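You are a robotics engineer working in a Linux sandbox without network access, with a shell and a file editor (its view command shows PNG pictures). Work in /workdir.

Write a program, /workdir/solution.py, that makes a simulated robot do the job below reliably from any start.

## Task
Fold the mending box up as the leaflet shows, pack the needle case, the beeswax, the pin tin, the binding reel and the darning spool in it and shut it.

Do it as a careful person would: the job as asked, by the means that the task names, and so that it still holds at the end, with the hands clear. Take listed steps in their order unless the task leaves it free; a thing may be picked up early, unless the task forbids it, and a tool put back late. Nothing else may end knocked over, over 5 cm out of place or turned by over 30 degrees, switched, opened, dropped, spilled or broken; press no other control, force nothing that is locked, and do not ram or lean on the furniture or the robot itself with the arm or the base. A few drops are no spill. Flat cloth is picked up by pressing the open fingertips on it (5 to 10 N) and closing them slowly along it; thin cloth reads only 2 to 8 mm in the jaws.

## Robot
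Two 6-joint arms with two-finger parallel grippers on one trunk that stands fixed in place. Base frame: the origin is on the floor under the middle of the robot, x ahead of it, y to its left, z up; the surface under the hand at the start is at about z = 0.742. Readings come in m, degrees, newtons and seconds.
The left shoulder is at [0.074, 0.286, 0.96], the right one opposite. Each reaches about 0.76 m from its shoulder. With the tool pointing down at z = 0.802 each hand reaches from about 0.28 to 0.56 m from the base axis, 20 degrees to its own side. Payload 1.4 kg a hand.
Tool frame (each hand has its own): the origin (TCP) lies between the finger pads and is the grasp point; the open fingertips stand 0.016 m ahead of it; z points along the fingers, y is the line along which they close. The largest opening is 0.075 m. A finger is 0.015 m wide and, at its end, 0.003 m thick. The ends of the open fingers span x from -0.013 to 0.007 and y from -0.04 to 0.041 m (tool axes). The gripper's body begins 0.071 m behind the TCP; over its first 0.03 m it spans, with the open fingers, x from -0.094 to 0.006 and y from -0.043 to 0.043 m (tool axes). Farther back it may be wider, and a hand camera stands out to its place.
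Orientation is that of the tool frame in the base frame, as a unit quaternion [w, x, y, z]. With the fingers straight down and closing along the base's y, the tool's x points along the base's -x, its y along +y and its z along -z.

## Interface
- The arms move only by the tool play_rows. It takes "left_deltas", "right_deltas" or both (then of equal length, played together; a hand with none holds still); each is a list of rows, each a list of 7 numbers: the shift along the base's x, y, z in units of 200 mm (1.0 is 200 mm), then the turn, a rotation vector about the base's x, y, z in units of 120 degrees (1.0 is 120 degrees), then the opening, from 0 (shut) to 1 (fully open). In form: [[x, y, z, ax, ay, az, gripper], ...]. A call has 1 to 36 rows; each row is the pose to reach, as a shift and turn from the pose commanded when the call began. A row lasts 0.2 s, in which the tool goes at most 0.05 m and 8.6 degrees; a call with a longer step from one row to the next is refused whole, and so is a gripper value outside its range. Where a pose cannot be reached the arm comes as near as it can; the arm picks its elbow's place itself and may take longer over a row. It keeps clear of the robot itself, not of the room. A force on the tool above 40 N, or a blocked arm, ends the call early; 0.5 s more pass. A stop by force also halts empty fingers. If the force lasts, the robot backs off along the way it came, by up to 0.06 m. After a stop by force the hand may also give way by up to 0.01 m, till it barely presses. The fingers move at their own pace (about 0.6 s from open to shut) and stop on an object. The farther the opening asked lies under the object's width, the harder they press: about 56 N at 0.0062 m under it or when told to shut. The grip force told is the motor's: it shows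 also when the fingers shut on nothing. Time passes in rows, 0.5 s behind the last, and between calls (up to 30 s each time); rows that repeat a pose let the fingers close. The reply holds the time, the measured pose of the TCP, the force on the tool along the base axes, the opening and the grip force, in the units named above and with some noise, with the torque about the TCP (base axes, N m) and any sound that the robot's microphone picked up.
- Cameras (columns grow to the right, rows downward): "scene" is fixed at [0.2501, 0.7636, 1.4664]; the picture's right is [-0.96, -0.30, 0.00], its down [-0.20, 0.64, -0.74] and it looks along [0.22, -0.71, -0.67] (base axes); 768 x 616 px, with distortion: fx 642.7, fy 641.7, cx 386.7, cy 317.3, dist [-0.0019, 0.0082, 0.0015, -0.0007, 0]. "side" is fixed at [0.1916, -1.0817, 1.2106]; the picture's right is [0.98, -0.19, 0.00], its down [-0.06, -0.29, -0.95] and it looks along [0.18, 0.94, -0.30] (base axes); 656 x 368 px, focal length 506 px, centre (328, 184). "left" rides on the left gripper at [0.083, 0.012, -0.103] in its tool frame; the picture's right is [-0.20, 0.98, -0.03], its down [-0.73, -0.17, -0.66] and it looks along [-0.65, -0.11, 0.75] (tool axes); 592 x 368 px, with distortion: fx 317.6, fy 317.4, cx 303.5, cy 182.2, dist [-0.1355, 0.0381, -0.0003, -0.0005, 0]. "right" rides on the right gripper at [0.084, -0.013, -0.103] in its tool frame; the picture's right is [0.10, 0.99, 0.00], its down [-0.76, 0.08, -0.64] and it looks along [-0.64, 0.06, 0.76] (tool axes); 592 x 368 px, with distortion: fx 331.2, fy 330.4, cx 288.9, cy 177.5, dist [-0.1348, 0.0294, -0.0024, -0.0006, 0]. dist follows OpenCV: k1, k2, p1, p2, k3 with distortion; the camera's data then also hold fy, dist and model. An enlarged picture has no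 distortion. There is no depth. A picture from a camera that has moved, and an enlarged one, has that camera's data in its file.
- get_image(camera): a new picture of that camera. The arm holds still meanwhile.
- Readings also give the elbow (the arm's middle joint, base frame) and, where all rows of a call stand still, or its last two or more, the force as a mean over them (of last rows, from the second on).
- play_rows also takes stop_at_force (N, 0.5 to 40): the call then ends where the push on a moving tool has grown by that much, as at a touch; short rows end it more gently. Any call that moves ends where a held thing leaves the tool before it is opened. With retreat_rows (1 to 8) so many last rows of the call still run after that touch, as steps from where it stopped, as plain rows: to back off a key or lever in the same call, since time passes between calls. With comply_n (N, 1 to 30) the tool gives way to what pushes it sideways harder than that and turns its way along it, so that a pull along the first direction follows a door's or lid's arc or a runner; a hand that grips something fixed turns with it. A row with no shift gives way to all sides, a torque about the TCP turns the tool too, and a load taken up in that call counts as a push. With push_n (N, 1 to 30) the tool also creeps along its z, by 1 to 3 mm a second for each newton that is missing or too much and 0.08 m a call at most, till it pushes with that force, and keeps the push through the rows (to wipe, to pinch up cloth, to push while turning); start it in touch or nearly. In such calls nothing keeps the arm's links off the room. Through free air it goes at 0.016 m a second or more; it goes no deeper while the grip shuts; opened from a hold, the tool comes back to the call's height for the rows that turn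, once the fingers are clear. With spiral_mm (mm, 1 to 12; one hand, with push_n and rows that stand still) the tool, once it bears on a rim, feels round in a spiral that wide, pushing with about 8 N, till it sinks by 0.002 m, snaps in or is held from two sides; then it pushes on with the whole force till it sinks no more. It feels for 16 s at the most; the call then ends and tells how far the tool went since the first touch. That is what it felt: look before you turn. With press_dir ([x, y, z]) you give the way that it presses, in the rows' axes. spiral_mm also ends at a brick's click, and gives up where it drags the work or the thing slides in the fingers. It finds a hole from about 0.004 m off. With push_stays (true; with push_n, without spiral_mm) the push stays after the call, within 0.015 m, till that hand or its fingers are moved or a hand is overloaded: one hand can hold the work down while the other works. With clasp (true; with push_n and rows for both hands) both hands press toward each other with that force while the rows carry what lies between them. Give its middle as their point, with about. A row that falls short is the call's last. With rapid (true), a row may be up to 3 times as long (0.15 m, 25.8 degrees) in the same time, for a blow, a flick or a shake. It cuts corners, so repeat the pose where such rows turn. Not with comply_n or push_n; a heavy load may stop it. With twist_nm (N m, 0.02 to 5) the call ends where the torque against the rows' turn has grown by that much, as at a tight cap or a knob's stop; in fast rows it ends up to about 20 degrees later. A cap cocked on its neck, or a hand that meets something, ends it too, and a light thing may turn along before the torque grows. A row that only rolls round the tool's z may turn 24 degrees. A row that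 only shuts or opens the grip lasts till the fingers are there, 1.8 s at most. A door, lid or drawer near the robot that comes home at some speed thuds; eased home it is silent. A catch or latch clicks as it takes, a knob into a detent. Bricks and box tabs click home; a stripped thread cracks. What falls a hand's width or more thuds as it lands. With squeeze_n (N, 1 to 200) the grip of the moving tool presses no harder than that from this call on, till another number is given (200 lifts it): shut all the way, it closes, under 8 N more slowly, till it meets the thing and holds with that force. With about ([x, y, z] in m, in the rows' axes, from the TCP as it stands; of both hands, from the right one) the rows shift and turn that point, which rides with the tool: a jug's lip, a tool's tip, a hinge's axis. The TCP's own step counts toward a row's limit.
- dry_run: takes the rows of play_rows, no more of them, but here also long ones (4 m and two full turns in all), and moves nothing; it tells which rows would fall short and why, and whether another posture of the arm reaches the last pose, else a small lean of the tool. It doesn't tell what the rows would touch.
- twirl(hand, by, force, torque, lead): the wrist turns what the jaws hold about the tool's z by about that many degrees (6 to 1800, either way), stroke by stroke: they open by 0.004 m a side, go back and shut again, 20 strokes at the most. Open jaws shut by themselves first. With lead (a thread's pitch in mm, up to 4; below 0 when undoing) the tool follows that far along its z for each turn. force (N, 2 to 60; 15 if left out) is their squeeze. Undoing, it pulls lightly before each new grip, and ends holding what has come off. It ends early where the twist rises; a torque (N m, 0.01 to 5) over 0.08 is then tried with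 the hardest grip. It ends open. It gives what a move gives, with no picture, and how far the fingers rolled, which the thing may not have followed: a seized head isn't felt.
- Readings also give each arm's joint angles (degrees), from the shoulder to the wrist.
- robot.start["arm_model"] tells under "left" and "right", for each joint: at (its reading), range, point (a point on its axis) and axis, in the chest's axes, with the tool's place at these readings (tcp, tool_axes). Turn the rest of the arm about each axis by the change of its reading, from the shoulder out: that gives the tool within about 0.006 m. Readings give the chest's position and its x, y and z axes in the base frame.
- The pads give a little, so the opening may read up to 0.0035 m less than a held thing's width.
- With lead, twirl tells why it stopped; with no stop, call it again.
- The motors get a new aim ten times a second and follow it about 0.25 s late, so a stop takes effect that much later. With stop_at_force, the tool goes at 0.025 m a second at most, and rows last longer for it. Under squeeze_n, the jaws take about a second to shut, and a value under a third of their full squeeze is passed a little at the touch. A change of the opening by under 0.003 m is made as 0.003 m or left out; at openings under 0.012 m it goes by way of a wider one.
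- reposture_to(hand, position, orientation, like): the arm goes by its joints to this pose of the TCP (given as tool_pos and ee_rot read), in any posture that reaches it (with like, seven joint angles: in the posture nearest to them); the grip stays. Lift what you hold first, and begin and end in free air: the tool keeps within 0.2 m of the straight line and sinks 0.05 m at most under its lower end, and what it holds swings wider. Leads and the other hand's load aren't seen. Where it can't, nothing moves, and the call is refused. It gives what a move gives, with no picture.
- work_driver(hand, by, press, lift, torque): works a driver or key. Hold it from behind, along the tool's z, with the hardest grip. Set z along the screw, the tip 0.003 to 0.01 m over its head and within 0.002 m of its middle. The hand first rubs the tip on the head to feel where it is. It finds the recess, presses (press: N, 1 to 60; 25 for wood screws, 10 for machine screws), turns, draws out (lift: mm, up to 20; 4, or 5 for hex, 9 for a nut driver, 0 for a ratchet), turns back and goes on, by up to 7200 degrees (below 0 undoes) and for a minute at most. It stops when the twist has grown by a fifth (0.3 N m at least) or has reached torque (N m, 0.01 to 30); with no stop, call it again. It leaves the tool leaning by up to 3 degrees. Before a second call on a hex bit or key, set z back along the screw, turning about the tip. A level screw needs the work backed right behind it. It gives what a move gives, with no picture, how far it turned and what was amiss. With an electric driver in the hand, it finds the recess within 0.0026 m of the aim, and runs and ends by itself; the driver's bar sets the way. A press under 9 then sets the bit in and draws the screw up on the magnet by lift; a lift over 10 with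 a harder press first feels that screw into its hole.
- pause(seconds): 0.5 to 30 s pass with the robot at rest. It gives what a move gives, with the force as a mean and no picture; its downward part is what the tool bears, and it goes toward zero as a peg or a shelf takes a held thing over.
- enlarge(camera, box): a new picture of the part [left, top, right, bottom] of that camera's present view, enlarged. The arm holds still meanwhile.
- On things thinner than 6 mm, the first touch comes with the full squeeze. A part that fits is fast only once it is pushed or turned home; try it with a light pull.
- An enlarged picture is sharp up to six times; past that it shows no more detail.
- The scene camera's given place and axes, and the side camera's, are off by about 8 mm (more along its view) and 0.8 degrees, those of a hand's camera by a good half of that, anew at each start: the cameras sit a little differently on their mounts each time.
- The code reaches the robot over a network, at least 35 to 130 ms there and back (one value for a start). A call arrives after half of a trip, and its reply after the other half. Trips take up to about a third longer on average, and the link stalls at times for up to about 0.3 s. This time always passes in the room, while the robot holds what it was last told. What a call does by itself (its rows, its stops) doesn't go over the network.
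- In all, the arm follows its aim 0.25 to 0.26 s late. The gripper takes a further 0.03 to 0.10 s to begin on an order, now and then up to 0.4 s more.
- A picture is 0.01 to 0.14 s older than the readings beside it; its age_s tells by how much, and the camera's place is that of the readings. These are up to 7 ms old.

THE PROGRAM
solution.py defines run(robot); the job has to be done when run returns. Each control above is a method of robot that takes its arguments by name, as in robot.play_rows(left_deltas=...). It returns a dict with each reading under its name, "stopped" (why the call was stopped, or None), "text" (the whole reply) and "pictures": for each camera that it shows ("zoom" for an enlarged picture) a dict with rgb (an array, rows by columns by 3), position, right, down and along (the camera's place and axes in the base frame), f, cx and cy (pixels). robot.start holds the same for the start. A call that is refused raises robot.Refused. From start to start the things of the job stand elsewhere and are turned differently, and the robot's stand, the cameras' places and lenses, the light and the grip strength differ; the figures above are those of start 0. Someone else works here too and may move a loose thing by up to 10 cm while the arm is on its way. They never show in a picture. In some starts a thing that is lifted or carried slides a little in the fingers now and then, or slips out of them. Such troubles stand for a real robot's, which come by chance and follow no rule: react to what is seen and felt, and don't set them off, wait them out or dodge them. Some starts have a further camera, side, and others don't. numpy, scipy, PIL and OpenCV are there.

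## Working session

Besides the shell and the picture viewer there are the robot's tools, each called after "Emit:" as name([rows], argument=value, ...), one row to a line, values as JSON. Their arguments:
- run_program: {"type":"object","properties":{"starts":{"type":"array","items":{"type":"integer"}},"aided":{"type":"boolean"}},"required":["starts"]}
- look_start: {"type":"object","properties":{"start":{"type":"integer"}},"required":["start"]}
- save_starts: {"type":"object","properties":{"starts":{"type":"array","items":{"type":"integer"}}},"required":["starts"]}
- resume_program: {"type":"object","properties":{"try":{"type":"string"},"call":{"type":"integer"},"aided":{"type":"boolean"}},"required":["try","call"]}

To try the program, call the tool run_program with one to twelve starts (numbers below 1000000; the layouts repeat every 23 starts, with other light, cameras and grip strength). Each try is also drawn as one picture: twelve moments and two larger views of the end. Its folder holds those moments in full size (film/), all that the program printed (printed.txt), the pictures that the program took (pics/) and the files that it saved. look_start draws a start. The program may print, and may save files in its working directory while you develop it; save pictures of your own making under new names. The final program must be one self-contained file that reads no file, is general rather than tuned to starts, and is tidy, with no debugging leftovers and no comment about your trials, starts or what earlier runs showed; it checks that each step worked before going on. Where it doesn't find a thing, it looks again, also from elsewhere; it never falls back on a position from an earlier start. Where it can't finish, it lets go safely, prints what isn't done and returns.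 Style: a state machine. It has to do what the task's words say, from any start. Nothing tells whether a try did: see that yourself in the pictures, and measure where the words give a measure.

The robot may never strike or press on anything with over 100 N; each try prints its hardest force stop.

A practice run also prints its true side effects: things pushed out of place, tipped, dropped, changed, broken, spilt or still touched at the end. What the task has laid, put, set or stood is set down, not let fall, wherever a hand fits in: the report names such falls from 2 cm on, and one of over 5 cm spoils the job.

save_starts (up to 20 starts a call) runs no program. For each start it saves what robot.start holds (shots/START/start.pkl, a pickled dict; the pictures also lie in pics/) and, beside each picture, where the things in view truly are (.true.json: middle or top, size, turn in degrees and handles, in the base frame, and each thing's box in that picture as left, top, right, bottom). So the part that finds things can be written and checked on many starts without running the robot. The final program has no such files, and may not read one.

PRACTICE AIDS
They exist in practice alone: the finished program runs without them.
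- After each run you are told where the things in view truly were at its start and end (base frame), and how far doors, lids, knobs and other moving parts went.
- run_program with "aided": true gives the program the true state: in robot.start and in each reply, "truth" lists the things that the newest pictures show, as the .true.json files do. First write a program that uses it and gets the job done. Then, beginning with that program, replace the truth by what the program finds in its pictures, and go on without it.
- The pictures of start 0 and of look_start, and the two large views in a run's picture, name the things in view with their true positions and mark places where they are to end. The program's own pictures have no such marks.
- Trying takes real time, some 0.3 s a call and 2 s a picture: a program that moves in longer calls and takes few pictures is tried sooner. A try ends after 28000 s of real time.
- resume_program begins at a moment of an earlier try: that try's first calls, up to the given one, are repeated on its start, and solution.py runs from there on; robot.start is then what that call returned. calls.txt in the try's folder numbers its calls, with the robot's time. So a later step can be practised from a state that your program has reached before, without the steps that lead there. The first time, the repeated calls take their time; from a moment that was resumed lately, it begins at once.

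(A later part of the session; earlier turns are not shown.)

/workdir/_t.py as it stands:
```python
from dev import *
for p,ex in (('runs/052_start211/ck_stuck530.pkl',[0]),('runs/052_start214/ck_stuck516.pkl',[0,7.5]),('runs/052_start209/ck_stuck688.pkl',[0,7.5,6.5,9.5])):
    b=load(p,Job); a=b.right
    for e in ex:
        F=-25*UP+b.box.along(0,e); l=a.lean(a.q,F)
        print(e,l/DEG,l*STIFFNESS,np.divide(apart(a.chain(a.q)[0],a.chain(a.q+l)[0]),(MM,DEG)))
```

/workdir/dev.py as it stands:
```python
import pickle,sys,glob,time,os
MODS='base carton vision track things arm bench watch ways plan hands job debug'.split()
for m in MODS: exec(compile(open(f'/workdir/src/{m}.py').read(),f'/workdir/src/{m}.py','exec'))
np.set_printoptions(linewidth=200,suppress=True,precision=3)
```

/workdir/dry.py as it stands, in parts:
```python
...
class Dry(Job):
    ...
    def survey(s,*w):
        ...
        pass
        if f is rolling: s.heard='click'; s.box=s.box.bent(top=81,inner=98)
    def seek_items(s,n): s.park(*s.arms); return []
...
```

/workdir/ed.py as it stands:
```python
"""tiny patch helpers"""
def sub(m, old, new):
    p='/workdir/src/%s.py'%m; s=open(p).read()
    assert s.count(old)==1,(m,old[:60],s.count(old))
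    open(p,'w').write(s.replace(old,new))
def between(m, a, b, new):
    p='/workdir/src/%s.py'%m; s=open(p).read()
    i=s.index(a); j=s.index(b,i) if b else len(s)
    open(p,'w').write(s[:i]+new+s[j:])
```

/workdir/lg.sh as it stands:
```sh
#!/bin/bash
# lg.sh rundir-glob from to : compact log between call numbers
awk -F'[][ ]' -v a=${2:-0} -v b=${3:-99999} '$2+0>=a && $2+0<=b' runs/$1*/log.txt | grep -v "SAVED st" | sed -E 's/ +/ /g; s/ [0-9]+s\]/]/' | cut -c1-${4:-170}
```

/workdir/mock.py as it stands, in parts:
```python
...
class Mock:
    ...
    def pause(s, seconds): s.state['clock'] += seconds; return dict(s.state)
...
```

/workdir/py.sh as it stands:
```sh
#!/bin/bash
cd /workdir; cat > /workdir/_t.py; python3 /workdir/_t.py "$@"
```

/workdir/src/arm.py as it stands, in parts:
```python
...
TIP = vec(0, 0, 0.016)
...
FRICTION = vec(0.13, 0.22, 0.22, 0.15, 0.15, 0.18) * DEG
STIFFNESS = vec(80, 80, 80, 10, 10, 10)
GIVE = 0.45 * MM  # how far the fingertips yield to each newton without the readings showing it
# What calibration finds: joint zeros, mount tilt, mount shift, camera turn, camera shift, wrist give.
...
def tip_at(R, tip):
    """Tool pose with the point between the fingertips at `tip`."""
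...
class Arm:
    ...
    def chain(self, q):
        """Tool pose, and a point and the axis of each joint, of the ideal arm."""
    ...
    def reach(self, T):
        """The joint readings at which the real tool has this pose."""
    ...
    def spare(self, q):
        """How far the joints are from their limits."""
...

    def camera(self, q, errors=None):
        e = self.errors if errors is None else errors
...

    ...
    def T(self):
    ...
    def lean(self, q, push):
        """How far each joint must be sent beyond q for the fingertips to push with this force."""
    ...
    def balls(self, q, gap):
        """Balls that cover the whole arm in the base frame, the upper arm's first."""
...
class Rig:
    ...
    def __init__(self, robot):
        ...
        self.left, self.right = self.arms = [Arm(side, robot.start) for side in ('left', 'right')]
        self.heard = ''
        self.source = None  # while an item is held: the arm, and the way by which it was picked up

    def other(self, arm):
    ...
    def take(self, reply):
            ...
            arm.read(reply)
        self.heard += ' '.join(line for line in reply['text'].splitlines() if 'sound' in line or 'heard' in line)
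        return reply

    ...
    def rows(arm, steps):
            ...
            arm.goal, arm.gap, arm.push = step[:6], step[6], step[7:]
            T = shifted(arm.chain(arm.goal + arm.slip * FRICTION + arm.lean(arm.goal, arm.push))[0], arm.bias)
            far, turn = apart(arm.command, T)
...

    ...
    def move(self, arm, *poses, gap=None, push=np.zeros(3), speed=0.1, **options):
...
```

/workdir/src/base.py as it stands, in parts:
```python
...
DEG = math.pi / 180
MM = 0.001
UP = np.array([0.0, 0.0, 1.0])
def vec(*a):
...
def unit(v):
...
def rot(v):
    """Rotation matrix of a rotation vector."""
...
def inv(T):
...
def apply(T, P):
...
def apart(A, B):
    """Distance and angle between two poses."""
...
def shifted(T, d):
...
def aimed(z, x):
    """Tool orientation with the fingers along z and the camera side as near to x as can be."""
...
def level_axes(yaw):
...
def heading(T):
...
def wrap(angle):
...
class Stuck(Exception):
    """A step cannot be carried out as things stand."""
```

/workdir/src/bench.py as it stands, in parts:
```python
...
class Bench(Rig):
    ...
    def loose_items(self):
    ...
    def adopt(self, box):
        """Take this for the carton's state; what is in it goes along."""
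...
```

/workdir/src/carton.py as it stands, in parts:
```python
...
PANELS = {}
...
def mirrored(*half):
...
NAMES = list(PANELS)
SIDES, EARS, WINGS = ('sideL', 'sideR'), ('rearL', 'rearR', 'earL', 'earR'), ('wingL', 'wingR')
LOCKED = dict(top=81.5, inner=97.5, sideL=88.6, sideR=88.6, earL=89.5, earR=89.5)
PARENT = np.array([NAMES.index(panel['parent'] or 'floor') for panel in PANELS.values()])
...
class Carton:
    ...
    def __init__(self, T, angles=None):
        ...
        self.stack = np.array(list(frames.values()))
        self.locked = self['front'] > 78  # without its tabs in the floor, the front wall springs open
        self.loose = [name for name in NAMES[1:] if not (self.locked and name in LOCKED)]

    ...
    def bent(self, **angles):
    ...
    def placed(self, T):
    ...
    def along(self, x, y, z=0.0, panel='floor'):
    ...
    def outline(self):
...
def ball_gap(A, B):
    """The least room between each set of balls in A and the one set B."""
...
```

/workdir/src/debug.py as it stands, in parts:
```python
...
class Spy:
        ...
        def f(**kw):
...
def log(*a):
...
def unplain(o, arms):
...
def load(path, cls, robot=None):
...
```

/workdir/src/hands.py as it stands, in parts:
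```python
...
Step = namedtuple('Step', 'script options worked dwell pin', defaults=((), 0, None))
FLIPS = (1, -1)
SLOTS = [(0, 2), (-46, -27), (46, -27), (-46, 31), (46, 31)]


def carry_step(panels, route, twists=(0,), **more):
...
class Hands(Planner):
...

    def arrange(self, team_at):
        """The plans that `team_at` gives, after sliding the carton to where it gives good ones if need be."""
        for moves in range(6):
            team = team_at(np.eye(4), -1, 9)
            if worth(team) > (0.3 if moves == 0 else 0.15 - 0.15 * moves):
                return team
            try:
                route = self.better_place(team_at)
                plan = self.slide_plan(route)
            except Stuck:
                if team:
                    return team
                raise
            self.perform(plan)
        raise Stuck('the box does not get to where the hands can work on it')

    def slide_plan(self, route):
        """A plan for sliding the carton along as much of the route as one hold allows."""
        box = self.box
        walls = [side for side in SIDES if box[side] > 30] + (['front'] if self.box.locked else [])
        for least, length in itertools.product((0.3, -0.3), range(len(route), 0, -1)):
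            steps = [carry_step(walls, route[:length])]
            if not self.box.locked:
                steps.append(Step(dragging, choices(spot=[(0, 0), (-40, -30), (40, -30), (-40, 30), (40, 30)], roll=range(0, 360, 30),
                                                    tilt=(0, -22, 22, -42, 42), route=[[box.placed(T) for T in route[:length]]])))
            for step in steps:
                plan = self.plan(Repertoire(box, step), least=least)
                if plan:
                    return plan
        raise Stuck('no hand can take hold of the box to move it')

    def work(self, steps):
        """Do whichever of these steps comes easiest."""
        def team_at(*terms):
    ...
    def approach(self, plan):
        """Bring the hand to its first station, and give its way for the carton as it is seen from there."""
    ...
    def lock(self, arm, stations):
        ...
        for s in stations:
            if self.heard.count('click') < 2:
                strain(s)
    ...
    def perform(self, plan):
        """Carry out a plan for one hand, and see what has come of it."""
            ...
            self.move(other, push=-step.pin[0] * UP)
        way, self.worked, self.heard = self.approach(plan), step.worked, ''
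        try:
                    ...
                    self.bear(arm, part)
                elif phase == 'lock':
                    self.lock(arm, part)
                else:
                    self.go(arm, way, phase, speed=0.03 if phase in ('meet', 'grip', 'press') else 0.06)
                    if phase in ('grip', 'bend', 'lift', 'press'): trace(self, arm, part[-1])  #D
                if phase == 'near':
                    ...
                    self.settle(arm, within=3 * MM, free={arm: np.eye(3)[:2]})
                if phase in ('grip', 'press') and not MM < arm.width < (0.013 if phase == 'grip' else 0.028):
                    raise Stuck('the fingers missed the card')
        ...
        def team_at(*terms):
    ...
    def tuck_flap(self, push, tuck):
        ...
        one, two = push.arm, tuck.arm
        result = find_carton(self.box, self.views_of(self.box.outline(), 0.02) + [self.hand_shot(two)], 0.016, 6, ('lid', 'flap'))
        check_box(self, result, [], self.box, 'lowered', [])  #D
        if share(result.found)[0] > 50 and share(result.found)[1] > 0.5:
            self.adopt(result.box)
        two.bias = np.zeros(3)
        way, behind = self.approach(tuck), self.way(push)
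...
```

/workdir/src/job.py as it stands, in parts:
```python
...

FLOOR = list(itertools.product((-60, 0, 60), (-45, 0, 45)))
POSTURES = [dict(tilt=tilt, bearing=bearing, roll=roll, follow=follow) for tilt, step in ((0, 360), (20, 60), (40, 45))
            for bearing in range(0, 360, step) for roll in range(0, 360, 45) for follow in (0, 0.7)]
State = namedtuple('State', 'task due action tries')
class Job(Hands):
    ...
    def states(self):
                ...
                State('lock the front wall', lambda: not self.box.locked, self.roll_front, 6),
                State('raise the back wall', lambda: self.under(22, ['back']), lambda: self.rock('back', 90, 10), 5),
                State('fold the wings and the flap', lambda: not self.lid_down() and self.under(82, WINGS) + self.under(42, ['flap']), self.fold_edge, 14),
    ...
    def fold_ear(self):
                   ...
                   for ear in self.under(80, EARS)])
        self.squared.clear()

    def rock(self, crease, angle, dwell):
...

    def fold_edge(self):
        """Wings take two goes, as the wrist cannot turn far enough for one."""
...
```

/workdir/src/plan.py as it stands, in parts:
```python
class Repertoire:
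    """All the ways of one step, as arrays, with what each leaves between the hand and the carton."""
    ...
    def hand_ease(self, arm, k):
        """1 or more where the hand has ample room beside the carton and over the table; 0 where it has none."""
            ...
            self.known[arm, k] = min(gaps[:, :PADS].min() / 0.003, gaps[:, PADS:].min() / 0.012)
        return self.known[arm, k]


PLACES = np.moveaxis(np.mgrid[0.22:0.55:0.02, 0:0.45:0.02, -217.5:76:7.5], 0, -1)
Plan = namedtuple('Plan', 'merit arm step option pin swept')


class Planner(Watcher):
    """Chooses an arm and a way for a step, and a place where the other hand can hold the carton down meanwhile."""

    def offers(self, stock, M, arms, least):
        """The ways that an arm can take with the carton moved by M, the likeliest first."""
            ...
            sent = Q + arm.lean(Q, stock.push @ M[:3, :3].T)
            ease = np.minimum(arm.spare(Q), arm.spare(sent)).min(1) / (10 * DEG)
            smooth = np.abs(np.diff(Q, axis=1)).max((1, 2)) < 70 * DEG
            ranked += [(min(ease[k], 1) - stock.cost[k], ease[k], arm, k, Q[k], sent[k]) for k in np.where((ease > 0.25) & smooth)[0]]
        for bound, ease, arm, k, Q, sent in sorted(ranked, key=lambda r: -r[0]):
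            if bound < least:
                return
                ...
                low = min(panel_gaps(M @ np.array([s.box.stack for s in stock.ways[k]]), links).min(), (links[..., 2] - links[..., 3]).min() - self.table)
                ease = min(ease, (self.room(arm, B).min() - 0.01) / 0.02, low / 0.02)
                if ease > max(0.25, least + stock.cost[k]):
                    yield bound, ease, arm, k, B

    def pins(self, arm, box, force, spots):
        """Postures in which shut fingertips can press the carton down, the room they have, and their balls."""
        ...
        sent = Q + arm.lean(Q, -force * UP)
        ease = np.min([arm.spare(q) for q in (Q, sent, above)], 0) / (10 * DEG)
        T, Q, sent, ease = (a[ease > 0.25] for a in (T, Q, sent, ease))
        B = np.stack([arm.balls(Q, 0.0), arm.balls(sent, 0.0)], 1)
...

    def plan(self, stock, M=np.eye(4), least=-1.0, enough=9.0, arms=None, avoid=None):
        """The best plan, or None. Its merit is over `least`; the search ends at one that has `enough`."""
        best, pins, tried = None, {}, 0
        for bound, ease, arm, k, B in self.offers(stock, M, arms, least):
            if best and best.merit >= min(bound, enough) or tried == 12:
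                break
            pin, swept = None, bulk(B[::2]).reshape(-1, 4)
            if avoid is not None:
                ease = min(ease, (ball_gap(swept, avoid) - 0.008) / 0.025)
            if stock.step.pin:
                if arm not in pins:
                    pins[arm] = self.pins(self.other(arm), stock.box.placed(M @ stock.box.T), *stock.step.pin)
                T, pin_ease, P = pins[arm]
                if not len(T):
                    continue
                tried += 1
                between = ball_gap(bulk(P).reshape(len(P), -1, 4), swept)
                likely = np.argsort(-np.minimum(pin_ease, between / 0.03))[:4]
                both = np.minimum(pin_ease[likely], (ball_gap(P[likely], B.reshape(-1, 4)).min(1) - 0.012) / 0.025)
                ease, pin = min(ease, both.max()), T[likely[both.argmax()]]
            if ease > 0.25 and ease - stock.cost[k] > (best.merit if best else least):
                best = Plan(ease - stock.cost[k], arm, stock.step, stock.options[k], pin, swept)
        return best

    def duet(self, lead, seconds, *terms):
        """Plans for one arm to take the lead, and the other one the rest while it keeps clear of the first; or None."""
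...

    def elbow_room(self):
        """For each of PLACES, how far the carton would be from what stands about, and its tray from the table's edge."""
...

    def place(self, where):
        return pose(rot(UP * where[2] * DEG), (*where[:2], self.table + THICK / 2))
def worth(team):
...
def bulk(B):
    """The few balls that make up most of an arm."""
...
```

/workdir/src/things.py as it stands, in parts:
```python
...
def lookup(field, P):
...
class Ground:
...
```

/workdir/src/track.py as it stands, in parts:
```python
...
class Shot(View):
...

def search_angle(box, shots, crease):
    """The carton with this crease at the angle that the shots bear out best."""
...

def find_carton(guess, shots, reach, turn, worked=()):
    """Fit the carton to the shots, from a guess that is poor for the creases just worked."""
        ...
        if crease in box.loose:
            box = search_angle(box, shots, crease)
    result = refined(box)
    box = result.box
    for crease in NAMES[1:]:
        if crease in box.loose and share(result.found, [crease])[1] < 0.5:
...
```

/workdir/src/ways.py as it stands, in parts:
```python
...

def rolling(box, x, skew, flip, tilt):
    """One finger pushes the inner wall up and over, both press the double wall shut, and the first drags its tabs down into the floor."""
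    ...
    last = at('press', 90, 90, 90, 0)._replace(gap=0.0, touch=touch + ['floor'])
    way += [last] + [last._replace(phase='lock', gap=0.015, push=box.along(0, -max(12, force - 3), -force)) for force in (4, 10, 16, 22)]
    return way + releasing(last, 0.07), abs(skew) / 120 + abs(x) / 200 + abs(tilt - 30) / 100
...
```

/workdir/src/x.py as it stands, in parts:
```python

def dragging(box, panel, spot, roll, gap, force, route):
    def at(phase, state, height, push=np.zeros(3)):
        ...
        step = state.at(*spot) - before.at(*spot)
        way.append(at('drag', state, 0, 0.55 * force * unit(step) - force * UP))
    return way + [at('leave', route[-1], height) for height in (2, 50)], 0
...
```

```bash
cd /workdir
cat > /tmp/e3.py <<'EOF'
import sys; sys.path.insert(0,'/workdir')
from ed import *
between('ways', "def dragging(", "def rolling(", '''def towing(box, ear, tilt, flip, route):
    """Take the flat blank lightly by the edges of a raised ear, and slide it through the poses of the route."""
    def at(phase, place, height, gap):
        state = box.placed(place)
        R = aimed(-UP, flip * state.along(0, 1)) @ rot(vec(0, tilt * DEG, 0))
        spot = state.at(hand_of(ear) * 114, -95 if ear.startswith('ear') else 93, height + 7 * abs(R[2, 0]))
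        return Station(phase, tip_at(R, spot), gap, state, [ear, PANELS[ear]['parent'], 'front', 'back'])

    way = [at('over', box.T, 55, 0.052), at('near', box.T, 28, 0.052), at('meet', box.T, 4, 0.052), at('nip', box.T, 4, 0.038)]
    way += [at('carry', place, 5, 0.038) for place in route]
    return way + [at('open', route[-1], 5, 0.05), at('leave', route[-1], 55, 0.05)], abs(tilt) / 100


def dragging(box, spot, tilt, bearing, roll, route):
    """Press the shut fingertips on the floor and slide the carton through the poses of a route that does not turn it."""
    def at(phase, place, height, push=np.zeros(3)):
        state = box.placed(place)
        return Station(phase, tip_at(R, state.at(*spot, height + 6 * abs(R[2, 0]))), 0.0, state, ['floor'], push)

    R = leaning(box, tilt, bearing, roll)
    way = [at('over', box.T, 50), at('near', box.T, 10), at('meet', box.T, 0), at('meet', box.T, 0, -6 * UP)]
    way += [at('drag', place, 0, 4 * unit((place - before)[:3, 3]) - 6 * UP) for before, place in zip([box.T] + route, route)]
    return way + [at('leave', route[-1], height) for height in (2, 50)], tilt / 200


def seating(box, x, tilt, bearing, roll):
    """Press on top of the double wall, over a tab."""
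    def at(phase, height, force=0):
        return Station(phase, tip_at(R, box.at(x, -70.5, 45 + height - force * GIVE / MM)), 0.0, box, NAMES, -force * UP)

    R = leaning(box, tilt, bearing, roll)
    return [at('over', 35), at('near', 9), at('meet', 0), at('meet', 0, 22), at('meet', 0, 22), at('leave', 0), at('leave', 35)], tilt / 60


''')
sub('ways', """        way.append(at('drag'""", "") if False else None
between('hands', "    def arrange(", "    def work(", '''    def arrange(self, team_at):
        """The plans that `team_at` gives, after sliding the carton to where it gives good ones if need be."""
        for moves in range(7):
            team = team_at(np.eye(4), -1, 9)
            if worth(team) > (0.3 if moves == 0 else 0.15 - 0.15 * moves):
                return team
            plan = self.slide_plan(team_at, True) or not self.box.locked and self.slide_plan(team_at, False)
            if not plan:
                break
            self.perform(plan)
        if plan or not team:
            raise Stuck('the box does not get to where the hands can work on it')
        return team

    def slide_plan(self, team_at, turning):
        """A plan for sliding the carton as far toward a better place as one hold allows, or None. It takes a grip to turn it."""
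        def steps(route):
            if turning:
                return carry_step(walls, route), Step(towing, choices(ear=ears, tilt=(0, -20, 20), flip=FLIPS, route=[route]))
            return Step(dragging, choices(spot=FLOOR[::2], tilt=(10, 35), bearing=range(0, 360, 90), roll=range(0, 360, 90), route=[route])),

        box = self.box
        walls = [side for side in SIDES if box[side] > 30] + ['front'] * box.locked
        ears = [ear for ear in EARS if 18 < box[ear] < 50 and box[PANELS[ear]['parent']] < 6]
        route = self.better_place(team_at, turning) if walls or ears or not turning else []
        for least, length in itertools.product((0.3, -0.3), range(len(route), 0, -1)):
            for step in steps(route[:length]):
                plan = self.plan(Repertoire(box, step), least=least)
                if plan:
                    return plan

''')
sub('job', "FLOOR = list(itertools.product((-60, 0, 60), (-45, 0, 45)))\n", "")
sub('hands', "FLIPS = (1, -1)\n", "FLIPS = (1, -1)\nFLOOR = list(itertools.product((-60, 0, 60), (-45, 0, 45)))\n")
sub('carton', "self.locked = self['front'] > 78", "self.locked = bool(self['front'] > 78)")
between('plan', "    def elbow_room(", "    def place(", '''    def elbow_room(self, places):
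        """For each place, how far the carton would be from what stands about, and its tray from the table's edge."""
        def spread(local):
            x, y = level_axes(places[..., 2] * DEG)
            return places[..., None, :] * (1, 1, 0) + local[:, :1] * x[..., None, :] + local[:, 1:2] * y[..., None, :]

        local = apply(inv(self.box.T), self.box.outline()[::5])
        P, loose = spread(local), [np.linalg.norm(CELLS - item.T[:2, 3], axis=2) - 0.03 for item in self.loose_items()]
        tiers = np.minimum.accumulate([self.ground.tall - 0.01, np.min([self.ground.tall] + loose, 0), self.ground.board])
        about = np.select([local[:, 2] > 0.075, local[:, 2] > 0.03], [lookup(tier, P) for tier in tiers[:2]], lookup(tiers[2], P))
        room = np.minimum(about, P[..., 0] - np.where(local[:, 2] > 0.03, 0.14, 0.08)).min(-1)
        return np.minimum(room, lookup(self.ground.edge, spread(np.array(mirrored((0.07, -0.1), (0.07, 0.1))))).min(-1) + 0.02)

    def better_place(self, team_at, turning):
        """A route for the carton to a place where the work is easy. `team_at(M, least, enough)` gives the plans for it moved by M."""
        here = vec(*self.box.T[:2, 3], wrap(heading(self.box.T) + 1.2) / DEG - 1.2 / DEG)
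        node = start = np.unravel_index(np.linalg.norm((PLACES - here) / (0.02, 0.02, 7.5), axis=3).argmin(), PLACES.shape[:3])
        places = PLACES + (here - PLACES[start]) * (0, 0, 1)
        room = np.where(turning | (np.arange(places.shape[2]) == start[2]), self.elbow_room(places), -1)
        toll = np.maximum(0.025 - room, 0) ** 2 * 8000
        effort, hop = np.full(room.shape, 1e6), np.linalg.norm(np.mgrid[-1:2, -1:2, -1:2], axis=0)
        effort[start] = 0
        for _ in range(70):
            effort = np.minimum(effort, ndimage.grey_erosion(effort, structure=-hop, mode='nearest') + toll)
        best, likely = -0.8, np.argwhere((room > 0.018) & (np.indices(room.shape)[:2] % (1 + turning) == 0).all(0))
        for k in sorted(map(tuple, likely), key=lambda k: effort[k]):
            least, merit = max(best + 0.015 * effort[k] + 0.05, -0.1), 0.7
            for turn in (0, -4, 4):
                team = least < merit and team_at(self.place(places[k] + (0, 0, turn)) @ inv(self.box.T), least, merit)
                merit = min(merit, worth(team))
            if merit > least:
                best, node = merit - 0.015 * effort[k], k
        log('place', places[node], best, effort[node], room[node])  #D
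        route = []
        while node != start:
            route.append(places[node])
            around = [tuple(np.clip(np.add(node, d), 0, np.subtract(room.shape, 1))) for d in itertools.product((-1, 0, 1), repeat=3)]
            node = min((k for k in around if k != node), key=lambda k: effort[k] + math.dist(k, node))
        route = np.array([here] + route[::-1])
        route[1:-1] = (route[:-2] + route[1:-1] + route[2:]) / 3
        return [self.place(p) for p in route[:0:-2][::-1]]

''')
# the carton's own sweep
sub('plan', '''        return self.known[arm, k]
''', '''        return self.known[arm, k]

    def raised(self, k):
        """Where the carton's edges swing up high in one of the ways."""
        if k not in self.known:
            P = np.array([s.box.outline()[::5] for s in self.ways[k]])
            self.known[k] = P[P[..., 2] > np.maximum(P[0, :, 2] + 0.01, self.box.T[2, 3] + 0.05)]
        return self.known[k]
''')
sub('plan', "                ease = min(ease, (self.room(arm, B).min() - 0.01) / 0.02, low / 0.02)\n", """                P = apply(M, stock.raised(k))
                swing = np.minimum(P[:, 0] - 0.14, lookup(self.ground.tall, P)).min(initial=1)
                ease = min(ease, min(self.room(arm, B).min() - 0.01, low, swing) / 0.02)
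""")
# joints that are sent too far beyond where they stand count as blocked
sub('plan', "            ease = np.minimum(arm.spare(Q), arm.spare(sent)).min(1) / (10 * DEG)\n", "            ease = arm.leeway(Q, sent).min(1) / (10 * DEG)\n")
sub('plan', "        ease = np.min([arm.spare(q) for q in (Q, sent, above)], 0) / (10 * DEG)\n", "        ease = np.minimum(arm.leeway(Q, sent), arm.spare(above)) / (10 * DEG)\n")
sub('arm', "    def camera(self", '''    def leeway(self, q, sent):
        """The same for joints that stand at q and are sent farther, to push. Sent too far, they would count as blocked."""
        return np.min([self.spare(q), self.spare(sent), 2 * (22 * DEG - np.abs(sent - q).max(-1))], 0)

    def camera(self''')
sub('arm', "arm.slip * FRICTION + arm.lean(arm.goal, arm.push))[0], arm.bias)", "arm.slip * FRICTION + lean / max(1, np.abs(lean).max() / (22 * DEG)))[0], arm.bias)")
sub('arm', "            T = shifted(arm.chain(arm.goal + arm.slip", "            lean = arm.lean(arm.goal, arm.push)\n            T = shifted(arm.chain(arm.goal + arm.slip")
EOF
python3 /tmp/e3.py; cat > feas2.py <<'EOF'
from dev import *
import dev
def chart(b,team_at,ys=np.arange(0.04,0.45,0.04),xs=np.arange(0.22,0.55,0.04),yaws=range(-210,76,15),free=True):
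    print('     ',' '.join(('x=%.2f'%x).ljust(len(ys)) for x in xs))
    for yaw in yaws:
        row=[]
        for x in xs:
            s=''
            for y in ys:
                r=b.elbow_room(np.array([[x,y,yaw]],float))[0]
                if r<.018 and not free: s+=' '; continue
                w=worth(team_at(b.place((x,y,yaw))@inv(b.box.T),-.1,.7)); s+='.' if w<-1 else ('0123456789' if r>.018 else 'abcdefghij')[int(np.clip(w*10,0,9))]
            row.append(s)
        if ''.join(row).strip('. '): print('%5d'%yaw,'|'.join(row))
class Grab(Exception): pass
def team_of(b,action):
    def arrange(t): raise Grab(t)
    b.arrange=arrange
    try: action()
    except Grab as g: return g.args[0]
EOF
ls /tmp/dry/16; ./py.sh <<'EOF'
from feas2 import *
b=load('runs/052_start211/ck_lock_front.pkl',Job); b.box=b.box.bent(); t=time.time()
chart(b,team_of(b,b.roll_front)); print(time.time()-t)
EOF
```

```text
log.txt
      x=0.22      x=0.26      x=0.30      x=0.34      x=0.38      x=0.42      x=0.46      x=0.50      x=0.54     
 -210 ...........|...........|.....ccd...|....bee....|...befa....|....bcc....|...........|...........|...........
 -195 ...........|.....ed....|.....efd...|....bfe....|....efd....|....ded....|....bd.....|...b.......|...........
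 -180 ...........|...........|.....fhd...|....cfe....|....cfe....|....eff....|....ee.....|....d......|...........
 -165 ...........|...........|...........|.....de....|....cde....|....ddd....|....d......|.....d.....|...........
 -150 ...........|...........|...........|...........|....cc.....|....ed.....|.....d.....|...........|...........
 -135 ...........|...........|...........|...........|...........|....cc.....|...........|...........|...........
99.43756937980652
```

```bash
cd /workdir && ./py.sh <<'EOF'
from feas2 import *
b=load('runs/052_start211/ck_lock_front.pkl',Job); b.box=b.box.bent(); t=time.time()
print({k:round(v) for k,v in b.box.angles.items()})
options = choices(x=(-30, 0, 30), skew=(-40, -20, 0, 20, 40), flip=FLIPS, tilt=(20, 30, 40))
st=Repertoire(b.box,Step(rolling,options))
for a in b.arms: print(a.side,[(tuple(o.values()),round(float(st.hand_ease(a,k)),1)) for k,o in enumerate(st.options) if o['x']==0 and o['flip']==1 and o['skew']>=0])
chart(b,lambda *t:[b.plan(st,*t)],xs=np.arange(.26,.51,.04),yaws=range(-210,76,30)); print(time.time()-t)
EOF
```

```text
{'sideL': 86, 'sideR': 86, 'earL': 90, 'earR': 89, 'rearL': 94, 'rearR': 89, 'front': 27, 'top': 3, 'inner': 1, 'back': 0, 'lid': 0, 'wingL': 1, 'wingR': 2, 'flap': 1}
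left [((0, 0, 1, 20), 0.9), ((0, 0, 1, 30), 0.9), ((0, 0, 1, 40), 0.9), ((0, 20, 1, 20), 2.5), ((0, 20, 1, 30), 2.5), ((0, 20, 1, 40), 2.5), ((0, 40, 1, 20), 1.2), ((0, 40, 1, 30), 1.2), ((0, 40, 1, 40), 1.2)]
right [((0, 0, 1, 20), 0.9), ((0, 0, 1, 30), 0.9), ((0, 0, 1, 40), 0.9), ((0, 20, 1, 20), 2.5), ((0, 20, 1, 30), 2.5), ((0, 20, 1, 40), 2.5), ((0, 40, 1, 20), 1.2), ((0, 40, 1, 30), 1.2), ((0, 40, 1, 40), 1.2)]
      x=0.26      x=0.30      x=0.34      x=0.38      x=0.42      x=0.46      x=0.50     
 -210 ddfgiig....|defhihihdb.|efghhhhh53.|deghhfgh.1.|cdddeec....|cbbc.......|...........
 -180 ...........|...ddfhih73|eddddfgi776|dddddfgh755|dhgeefgh53.|ehfeeeff33.|ggfedccc2..
 -150 ...........|...........|.........45|..cccccc446|.gigfeddd45|dhhgfeggfed|fihgeefgfed
 -120 ...........|...........|...........|...........|...........|.e.a..fihfe|.e....eihgf
  -90 ...........|...........|...........|...........|...........|.ec........|.d.........
  -60 ...........|...........|...........|...........|...cde65...|..ddefh6...|..befgif...
  -30 ...........|...........|...........|....e322245|....d322335|...c3457335|...cd456335
    0 ...........|....578643.|....478643.|....2776432|....1364433|....1223333|......11223
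   30 .......eiig|.....chihih|....d477776|......46576|.........22|...........|...........
   60 ........eih|........ehh|.......acgh|...........|...........|...........|...........
21.178627014160156
```

```bash
cd /workdir && grep -h "== rolling" -B3 runs/052_start2{07,08,09,14,15}/log.txt | grep "rolling\|survey" | cut -c1-80; ./py.sh <<'EOF'
from feas2 import *
for n in (211,209):
  b=load('runs/052_start%d/ck_lock_front.pkl'%n,Job); b.box=b.box.bent()
  options = choices(x=(-30, 0, 30), skew=(-40, -20, 0, 20, 40), flip=FLIPS, tilt=(20, 30, 40))
  st=Repertoire(b.box,Step(rolling,options))
  M=b.place((.36,.21,0))@inv(b.box.T)
  for spots in (list(itertools.product((-50, -25, 0, 25, 50), (10, 35))),list(itertools.product((-60, -30, 0, 30, 60), (10, 35, 60)))):
    T,e,P=b.pins(b.left,b.box.placed(M@b.box.T),25,spots); print(len(T),e[:3])
    for bound,ease,arm,k,B in list(b.offers(st,M,None,-1))[:3]:
        g=ball_gap(P,B.reshape(-1,4)).min(1); i=np.minimum(e,(g-.012)/.025).argmax(); print(arm.side,tuple(st.options[k].values()),round(ease,2),'gap',round(g[i],3),round(e[i],2),apply(inv(M@b.box.T),apply(T[i],TIP)),T[i][:3,2])
EOF
```

```text
[595 993s]   survey (0.419 0.115 9) sideR=85 901 0.94 ERR 0.6mm 0.7 
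[598 1003s] == rolling right x=0 skew=-40 flip=-1 tilt=30 0.67
[509 892s]   survey (0.380 0.203 23)  820 0.91 ERR 0.9mm 0.3 
[512 904s] == rolling right x=0 skew=-20 flip=-1 tilt=30 0.63
[628 1096s]   survey (0.386 0.196 1) sideR=85 868 0.92 ERR 0.4mm 0.2 
[631 1108s] == rolling right x=0 skew=-20 flip=-1 tilt=30 0.63
[473 862s]   survey (0.299 0.363 165)  754 0.91 ERR 0.4mm 0.0 
[476 875s] == rolling left x=0 skew=0 flip=1 tilt=20 0.23
[489 865s]   survey (0.407 0.161 34) sideR=87 592 0.87 ERR 0.2mm 0.3 
[492 876s] == rolling right x=0 skew=-40 flip=-1 tilt=30 0.34
128 [1.1 1.1 1.1]
left (-30, 0, -1, 20) 0.67 gap -0.081 0.52 [0.    0.035 0.004] [ 0.359 -0.649 -0.671]
left (0, -20, -1, 30) 0.66 gap -0.08 0.52 [0.    0.035 0.004] [ 0.359 -0.649 -0.671]
left (0, -20, -1, 20) 0.66 gap -0.08 0.52 [0.    0.035 0.004] [ 0.359 -0.649 -0.671]
144 [1.1 1.1 1.1]
left (-30, 0, -1, 20) 0.67 gap -0.081 0.52 [0.    0.035 0.004] [ 0.359 -0.649 -0.671]
left (0, -20, -1, 30) 0.66 gap -0.08 0.52 [0.    0.035 0.004] [ 0.359 -0.649 -0.671]
left (0, -20, -1, 20) 0.66 gap -0.08 0.52 [0.    0.035 0.004] [ 0.359 -0.649 -0.671]
112 [1.1 1.1 1.1]
left (0, 0, -1, 20) 0.85 gap -0.08 0.26 [0.025 0.035 0.005] [ 0.523 -0.67  -0.527]
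left (-30, 0, -1, 20) 1 gap -0.08 0.26 [0.025 0.035 0.005] [ 0.523 -0.67  -0.527]
left (0, -20, -1, 30) 0.66 gap -0.079 0.26 [0.025 0.035 0.005] [ 0.523 -0.67  -0.527]
130 [1.1 1.1 1.1]
left (0, 0, -1, 20) 0.85 gap -0.081 0.38 [0.    0.035 0.004] [ 0.359 -0.649 -0.671]
left (-30, 0, -1, 20) 1 gap -0.08 0.38 [0.    0.035 0.004] [ 0.359 -0.649 -0.671]
left (0, -20, -1, 30) 0.66 gap -0.079 0.38 [0.    0.035 0.004] [ 0.359 -0.649 -0.671]
```

```bash
cd /workdir && cat > /tmp/e4.py <<'EOF'
import sys; sys.path.insert(0,'/workdir')
from ed import *
between('plan', "    def offers(", "            if bound < least:", '''    def offers(self, stock, M, arm, least):
        """The ways that an arm can take with the carton moved by M, the likeliest first."""
        reached = arm.reach(M @ stock.T)
        leaned = reached + arm.lean(reached, stock.push @ M[:3, :3].T)
        eases = np.minimum(arm.leeway(reached, leaned).min(1) / (10 * DEG), 1)
        smooth = np.abs(np.diff(reached, axis=1)).max((1, 2)) < 70 * DEG
        for k in sorted(np.where((eases > 0.25) & smooth)[0], key=lambda k: stock.cost[k] - eases[k]):
            bound, ease, Q, sent = eases[k] - stock.cost[k], eases[k], reached[k], leaned[k]
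''')
sub('plan', "yield bound, ease, arm, k, B", "yield bound, ease, k, B")
between('plan', "    def plan(", "    def duet(", '''    def plan(self, stock, M=np.eye(4), least=-1.0, enough=9.0, arms=None, avoid=None):
        """The best plan, or None. Its merit is over `least`; the search ends at one that has `enough`."""
        best = None
        for arm in (arms or self.arms) if stock.ways else ():
            pins = None
            for bound, ease, k, B in itertools.islice(self.offers(stock, M, arm, least), 8 if stock.step.pin else None):
                if best and best.merit >= min(bound, enough):
                    break
                pin, swept = None, bulk(B[::2]).reshape(-1, 4)
                if avoid is not None:
                    ease = min(ease, (ball_gap(swept, avoid) - 0.008) / 0.025)
                if stock.step.pin:
                    pins = T, pin_ease, P = pins or self.pins(self.other(arm), stock.box.placed(M @ stock.box.T), *stock.step.pin)
                    between = ball_gap(bulk(P).reshape(len(P), -1, 4), swept) if len(T) else -np.ones(1)
                    if between.max() < -0.06:
                        break
                    likely = np.argsort(-np.minimum(pin_ease, between / 0.03))[:4]
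                    both = np.minimum(pin_ease[likely], (ball_gap(P[likely], B.reshape(-1, 4)).min(1) - 0.012) / 0.025)
                    ease, pin = min(ease, both.max()), T[likely[both.argmax()]]
                if ease > 0.25 and ease - stock.cost[k] > least:
                    least = ease - stock.cost[k]
                    best = Plan(least, arm, stock.step, stock.options[k], pin, swept)
        return best

''')
EOF
python3 /tmp/e4.py; ./py.sh <<'EOF'
from feas2 import *
b=load('runs/052_start211/ck_lock_front.pkl',Job); b.box=b.box.bent(); t=time.time()
chart(b,team_of(b,b.roll_front),xs=np.arange(.26,.51,.04),yaws=list(range(-210,-149,30))+list(range(-45,76,15))); print(time.time()-t)
EOF
```

```text
      x=0.26      x=0.30      x=0.34      x=0.38      x=0.42      x=0.46      x=0.50     
 -210 ...........|.....ccd...|....bee....|...befa....|....bcc....|...........|...........
 -180 ...........|.....fhd...|....cfe....|....cfe....|....eff....|....ee.....|....d......
 -150 ...........|...........|...........|....cc.....|....ed.....|.....d.....|...........
39.58059239387512
```

```bash
cd /workdir && ./py.sh <<'EOF'
from feas2 import *
b=load('runs/052_start211/ck_lock_front.pkl',Job); b.box=b.box.bent()
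options = choices(x=(-30, 0, 30), skew=(-40, -20, 0, 20, 40), flip=FLIPS, tilt=(20, 30, 40))
st=Repertoire(b.box,Step(rolling,options))
for pl in ((.36,.21,0),(.34,.25,15)):
  M=b.place(pl)@inv(b.box.T)
  for spots in (list(itertools.product((-50, -25, 0, 25, 50), (10, 35))),list(itertools.product((-60, -30, 0, 30, 60), (10, 35, 60)))):
    T,e,P=b.pins(b.left,b.box.placed(M@b.box.T),25,spots)
    for bound,ease,k,B in list(b.offers(st,M,b.right,-1))[:2]:
        g=ball_gap(P,B.reshape(-1,4)).min(1); i=np.minimum(e,(g-.012)/.025).argmax(); print(tuple(st.options[k].values()),round(ease,2),'gap',round(g[i],3),ball_gap(P[i],B.reshape(-1,4)),round(e[i],2),apply(inv(M@b.box.T),apply(T[i],TIP)),T[i][:3,2])
EOF
```

```text
(no output)
```

```bash
cd /workdir && ./py.sh <<'EOF'
from feas2 import *
b=load('runs/052_start211/ck_lock_front.pkl',Job); b.box=b.box.bent()
options = choices(x=(-30, 0, 30), skew=(-40, -20, 0, 20, 40), flip=FLIPS, tilt=(20, 30, 40))
st=Repertoire(b.box,Step(rolling,options)); a=b.right
print(a.errors[:8]/DEG)
for pl in ((.36,.21,0),(.34,.25,15)):
  M=b.place(pl)@inv(b.box.T)
  Q=a.reach(M@st.T); S=Q+a.lean(Q,st.push@M[:3,:3].T); e=a.leeway(Q,S)/DEG
  for k in np.argsort(-a.spare(Q).min(1))[:3]:
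    i=e[k].argmin(); print(tuple(st.options[k].values()),round(e[k].min(),1),st.ways[k][i].phase,Q[k,i]/DEG,(S-Q)[k,i]/DEG,b.room(a,a.balls(Q[k],st.gap[k])).min().round(3))
EOF
```

```text
[ 0.292  2.351 -0.06   1.582  0.295 -0.959 -0.039 -1.65 ]
(0, -40, -1, 20) -21.4 lock [ 63.59   54.532  75.798  26.15  123.805  58.952] [-4.113 10.537  9.016 32.7    2.972 -5.206] -0.016
(30, -40, -1, 20) -21.4 lock [ 60.505  57.327  70.631  26.593 122.733  55.488] [-4.532 10.749  8.935 32.693  4.291 -5.199] 0.014
(30, -40, -1, 30) -21.4 lock [ 60.505  57.327  70.631  26.593 122.733  55.488] [-4.532 10.749  8.935 32.693  4.291 -5.199] 0.014
(-30, -40, -1, 20) -20.8 lock [ 67.202  53.499  78.548  17.508 119.215  46.698] [-5.281 10.487  8.832 32.381  7.685 -5.213] -0.018
(-30, -40, -1, 30) -20.8 lock [ 67.202  53.499  78.548  17.508 119.215  46.698] [-5.281 10.487  8.832 32.381  7.685 -5.213] -0.018
(0, -40, -1, 40) -20.2 lock [ 64.512  57.456  71.004  19.764 117.998  43.96 ] [-5.697 10.749  8.712 32.094  8.665 -5.204] -0.008
```

```bash
cd /workdir && cat > /tmp/e5.py <<'EOF'
import sys; sys.path.insert(0,'/workdir')
from ed import *
sub('plan', "np.minimum(arm.leeway(reached, leaned).min(1) / (10 * DEG), 1)", "np.minimum(np.minimum(arm.spare(reached), arm.spare(leaned)).min(1) / (10 * DEG), 1)")
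sub('plan', "np.minimum(arm.leeway(Q, sent), arm.spare(above)) / (10 * DEG)", "np.min([arm.spare(q) for q in (Q, sent, above)] + [MOST_LEAN - np.abs(sent - Q).max(1)], 0) / (10 * DEG)")
between('arm', "    def leeway(", "    def camera(self", "")
sub('arm', "(22 * DEG)", "MOST_LEAN")
sub('arm', "GIVE = 0.45", "MOST_LEAN = 23 * DEG  # a joint that is sent much farther than it can go counts as blocked\nGIVE = 0.45")
sub('ways', "push=box.along(0, -max(12, force - 3), -force)) for force in (4, 10, 16, 22)]", "push=box.along(0, -13, -force)) for force in (4, 10, 15)]")
sub('arm', "        self.heard = ''\n", "        self.clicks = 0\n")
sub('arm', "        self.heard += ' '.join(line for line in reply['text'].splitlines() if 'sound' in line or 'heard' in line)\n",
    "        self.clicks += sum(line.count('click') for line in reply['text'].splitlines() if 'heard' in line)\n")
sub('hands', "self.heard.count('click') < 2", "self.clicks < 2")
sub('hands', "way, self.worked, self.heard = self.approach(plan), step.worked, ''", "way, self.worked = self.approach(plan), step.worked")
sub('hands', """                elif phase == 'lock':
""", """                elif phase == 'nip':
                    self.move(arm, gap=0.0, squeeze_n=6)
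                    self.take(self.robot.pause(seconds=1))
                elif phase == 'tow':
                    self.move(arm, *[s.T for s in part], speed=0.06)
                elif phase == 'lock':
""")
sub('hands', "else 0.06)\n", "else 0.06, squeeze_n=6 if step.script is towing and phase != 'leave' else 200)\n")
sub('hands', "if phase in ('grip', 'press') and not MM < arm.width < (0.013 if phase == 'grip' else 0.028):", "if phase in WIDTHS and not WIDTHS[phase][0] < arm.width / MM < WIDTHS[phase][1]:")
sub('hands', "FLIPS = (1, -1)\n", "FLIPS = (1, -1)\nWIDTHS = dict(grip=(1, 13), press=(1, 28), nip=(24, 43))\n")
sub('ways', "way += [at('carry', place, 5, 0.038)", "way += [at('tow', place, 5, 0.038)")
sub('job', "        self.squared.clear()\n        options", "        self.squared, self.clicks = set(), 0\n        options")
sub('job', "                State('raise the back wall'", "                State('press the tabs home', lambda: self.clicks < 2 and self.tries['press the tabs home'] < 4, self.seat_tabs, 4),\n                State('raise the back wall'")
sub('job', "    def fold_edge(", '''    def seat_tabs(self):
        x, force = [(0, 22), (50, 26), (-50, 26), (0, 30)][self.tries['press the tabs home'] - 1]
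        self.work([Step(seating, choices(x=[x], force=[force], skew=(-20, 0, 20), roll=range(0, 360, 30)), ['front'])])

    def fold_edge(''')
sub('ways', "def seating(box, x, tilt, bearing, roll):", "def seating(box, x, force, skew, roll):")
between('ways', "    def at(phase, height, force=0):", "def rolling(", '''    def at(phase, height, push=0):
        return Station(phase, tip_at(R, box.at(x, -71, 45 + height - push * GIVE / MM)), 0.0, box, NAMES, -push * UP)

    R = leaning(box, skew, 90, roll)
    way = [at('over', 35), at('near', 10), at('meet', 0), at('meet', 0, force), at('meet', -1, force), at('leave', 0), at('leave', 35)]
    return way, abs(skew) / 100 + 0.3 * abs(math.cos(roll * DEG))


''')
sub('carton', "earL=89.5, earR=89.5)", "earL=89.5, earR=89.5, rearL=88.5, rearR=88.5)")
sub('hands', "0.016, 6, ('lid', 'flap'))", "0.016, 6, ['lid'])")
sub('hands', "            self.adopt(result.box)\n        two.bias", "            self.adopt(self.box.placed(result.box.T))\n        two.bias")
between('track', "def search_angle(", "def find_carton(", '''def search_angles(box, shots, *creases):
    """The carton with one or two creases at the angles that the shots bear out best."""
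    def worth(trial):
        return credit(trial, shots).sum() - min(sum(abs(trial[crease] - box[crease]) for crease in creases) / 8, 4)

    low, high, step = (-25, 135, 4) if len(creases) == 1 else (-5, 105, 7)
    grids = [[angle for angle in box[crease] + np.arange(-140, 141, step) if low < angle < high] for crease in creases]
    trials = [box.bent(**dict(zip(creases, angles))) for angles in itertools.product(*grids)]
    best = max([trial for trial in trials if trial.outline()[:, 2].min() > box.T[2, 3] - 4 * MM] + [box], key=worth)
    return best if credit(best, shots)[np.abs(best.stack - box.stack).max((1, 2)) > 0].sum() > 3 else box


''')
sub('track', """            box = search_angle(box, shots, crease)
    result = refined(box)
    box = result.box
""", """            box = search_angles(box, shots, crease)
    result = refined(box)
    if len(worked) > 1 and worked[1] in result.box.loose and share(result.found, worked[:2])[1] < 0.6:
        result = refined(search_angles(search_angles(guess.placed(result.box.T), shots, *worked[:2]), shots, worked[1]))
    box = result.box
""")
sub('track', "box = search_angle(box, shots, crease)", "box = search_angles(box, shots, crease)")
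EOF
python3 /tmp/e5.py; sed -i "s/if f is rolling: s.heard='click';/if f is rolling: s.clicks=2*(s.n%2);/; s/^        pass$/        if f is seating: s.clicks=2/" dry.py; cat > t7.py <<'EOF'
from dev import *
def look(p):
    d=pickle.load(open(p,'rb')); sh=[]
    for s in d.pop('shots'):
        s['d']['rgb']=cv2.imdecode(s['d']['rgb'],1); v=unplain(s,{}); keep=dict(v.__dict__)
        v.colour = cv2.GaussianBlur(v.rgb.astype(np.float32), (0, 0), 0.8); v.pale = v.colour @ np.float32([0, 0.3, 0.7]); bright = v.colour.max(2)
        dark = (bright < 0.36 * np.percentile(bright, 90)).astype(np.uint8); size = max(9, int(v.f[0] / 160) | 1)
        v.dark = cv2.dilate(cv2.erode(dark, np.ones((size + 6, size + 6))), np.ones((size + 18, size + 18))); sh.append(v)
    return unplain(d,{}),sh
if __name__=='__main__':
  for p in sys.argv[1:]:
    d,sh=look(p); t=time.time(); g=d['guess'].bent(); r=find_carton(g,sh,.032,12,d['worked']); tr=d['true']
    print(p[-8:-4],len(sh),'%.0fs'%(time.time()-t),'%d %.2f'%share(r.found),'%.1fmm'%(apart(tr.T,r.box.T)[0]/MM),{k:round(r.box[k]) for k in ('back','lid','flap','wingL','wingR')},[k for k in r.box.loose if in_doubt(r,k,k in d['worked'])])
EOF
python3 t7.py runs/052_start209/look_113[24].pkl runs/052_start209/look_115[13].pkl $(for n in 207 208 215; do ls runs/052_start$n/look_*.pkl | tail -1; done)
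```

```text
1132 2 3s 516 0.84 0.6mm {'back': 54, 'lid': 25, 'flap': 81, 'wingL': 88, 'wingR': 88} ['back', 'lid']
1134 3 2s 566 0.77 0.6mm {'back': 10, 'lid': 66, 'flap': 83, 'wingL': 93, 'wingR': 88} ['back', 'lid', 'wingL']
1151 2 4s 618 0.80 1.5mm {'back': 34, 'lid': 28, 'flap': 71, 'wingL': 108, 'wingR': 79} ['back']
1153 3 3s 503 0.81 0.8mm {'back': 94, 'lid': 87, 'flap': 115, 'wingL': 95, 'wingR': 80} ['flap']
1142 6 3s 862 0.80 2.0mm {'back': 88, 'lid': 95, 'flap': 86, 'wingL': 76, 'wingR': 81} []
1079 5 3s 828 0.74 0.9mm {'back': 88, 'lid': 95, 'flap': 86, 'wingL': 87, 'wingR': 80} []
1050 3 2s 451 0.71 2.2mm {'back': 88, 'lid': 93, 'flap': 86, 'wingL': 104, 'wingR': 87} []
```

```bash
cd /workdir && cat > /tmp/e6.py <<'EOF'
import sys; sys.path.insert(0,'/workdir')
from ed import *
between('track', "    box = search_place(guess, shots, reach, turn)\n", "    box = result.box\n    for crease in NAMES", '''    box = search_place(guess, shots, reach, turn)
    for creases in [worked[:2]] * (len(worked) > 1) + [[crease] for crease in worked]:
        if creases[0] in box.loose:
            box = search_angles(box, shots, *creases)
    result = refined(box)
''')
EOF
python3 /tmp/e6.py; python3 t7.py runs/052_start209/look_113[248].pkl runs/052_start209/look_11[56][13].pkl $(for n in 207 208 215; do ls runs/052_start$n/look_*.pkl | tail -2; done); ./lg.sh 052_start207 1125 | cut -c1-130
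```

```text
1132 2 3s 518 0.84 0.5mm {'back': 53, 'lid': 26, 'flap': 81, 'wingL': 87, 'wingR': 88} ['back', 'lid']
1134 3 5s 556 0.76 0.3mm {'back': 14, 'lid': 62, 'flap': 85, 'wingL': 94, 'wingR': 88} ['back', 'lid', 'wingL']
1151 2 4s 618 0.80 1.4mm {'back': 35, 'lid': 29, 'flap': 65, 'wingL': 109, 'wingR': 78} []
1153 3 6s 666 0.81 0.9mm {'back': 36, 'lid': 28, 'flap': 66, 'wingL': 109, 'wingR': 79} []
1161 5 8s 941 0.70 0.7mm {'back': 28, 'lid': 21, 'flap': 93, 'wingL': 88, 'wingR': 79} []
1163 6 11s 1122 0.71 0.8mm {'back': 33, 'lid': 27, 'flap': 58, 'wingL': 98, 'wingR': 78} []
1140 5 7s 792 0.80 1.9mm {'back': 88, 'lid': 95, 'flap': 86, 'wingL': 76, 'wingR': 82} []
1142 6 8s 862 0.80 2.0mm {'back': 88, 'lid': 95, 'flap': 86, 'wingL': 76, 'wingR': 81} []
1076 4 6s 651 0.70 0.8mm {'back': 88, 'lid': 95, 'flap': 86, 'wingL': 87, 'wingR': 80} []
1079 5 7s 828 0.74 0.9mm {'back': 88, 'lid': 95, 'flap': 86, 'wingL': 87, 'wingR': 80} []
1048 2 3s 343 0.65 2.8mm {'back': 88, 'lid': 91, 'flap': 86, 'wingL': 86, 'wingR': 86} []
1050 3 5s 451 0.71 2.2mm {'back': 88, 'lid': 93, 'flap': 86, 'wingL': 104, 'wingR': 87} []
[1125] . press err [-6.23 -1.44 -1.56] F 12.0 w 50.4 back=87/90 flap=84/90 inner=92/98 lid=95/90 top=86/82
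[1132] survey (0.335 0.195 -157) back=87 lid=95 457 0.81 rearR ERR 2.7mm 0.1 top-5 inner+5
[1134] survey (0.337 0.197 -157) back=88 lid=95 617 0.82 rearL ERR 1.5mm 0.2 wingR-6 rearL-9 top-5 wingL-13
[1137] survey (0.336 0.197 -157) back=88 lid=95 688 0.79 rearL ERR 1.9mm 0.2 rearL-10 wingL-12 wingR-6 top-5
[1140] survey (0.336 0.196 -157) back=88 lid=95 815 0.79 rearL ERR 1.9mm 0.2 wingL-12 top-5 inner+5 rearL-10
[1142] survey (0.336 0.196 -157) back=88 lid=95 864 0.78 rearL ERR 2.0mm 0.2 rearL-9 wingL-12 top-5 wingR-7
[1144] END | TRUE [0.341, 0.209, 0.744] -157.0 0 earL=89.5 earR=89.5 flap=84.2 front=89.3 inner=92.5 lid=95.4 sideR=89.6 top=86.5 
```

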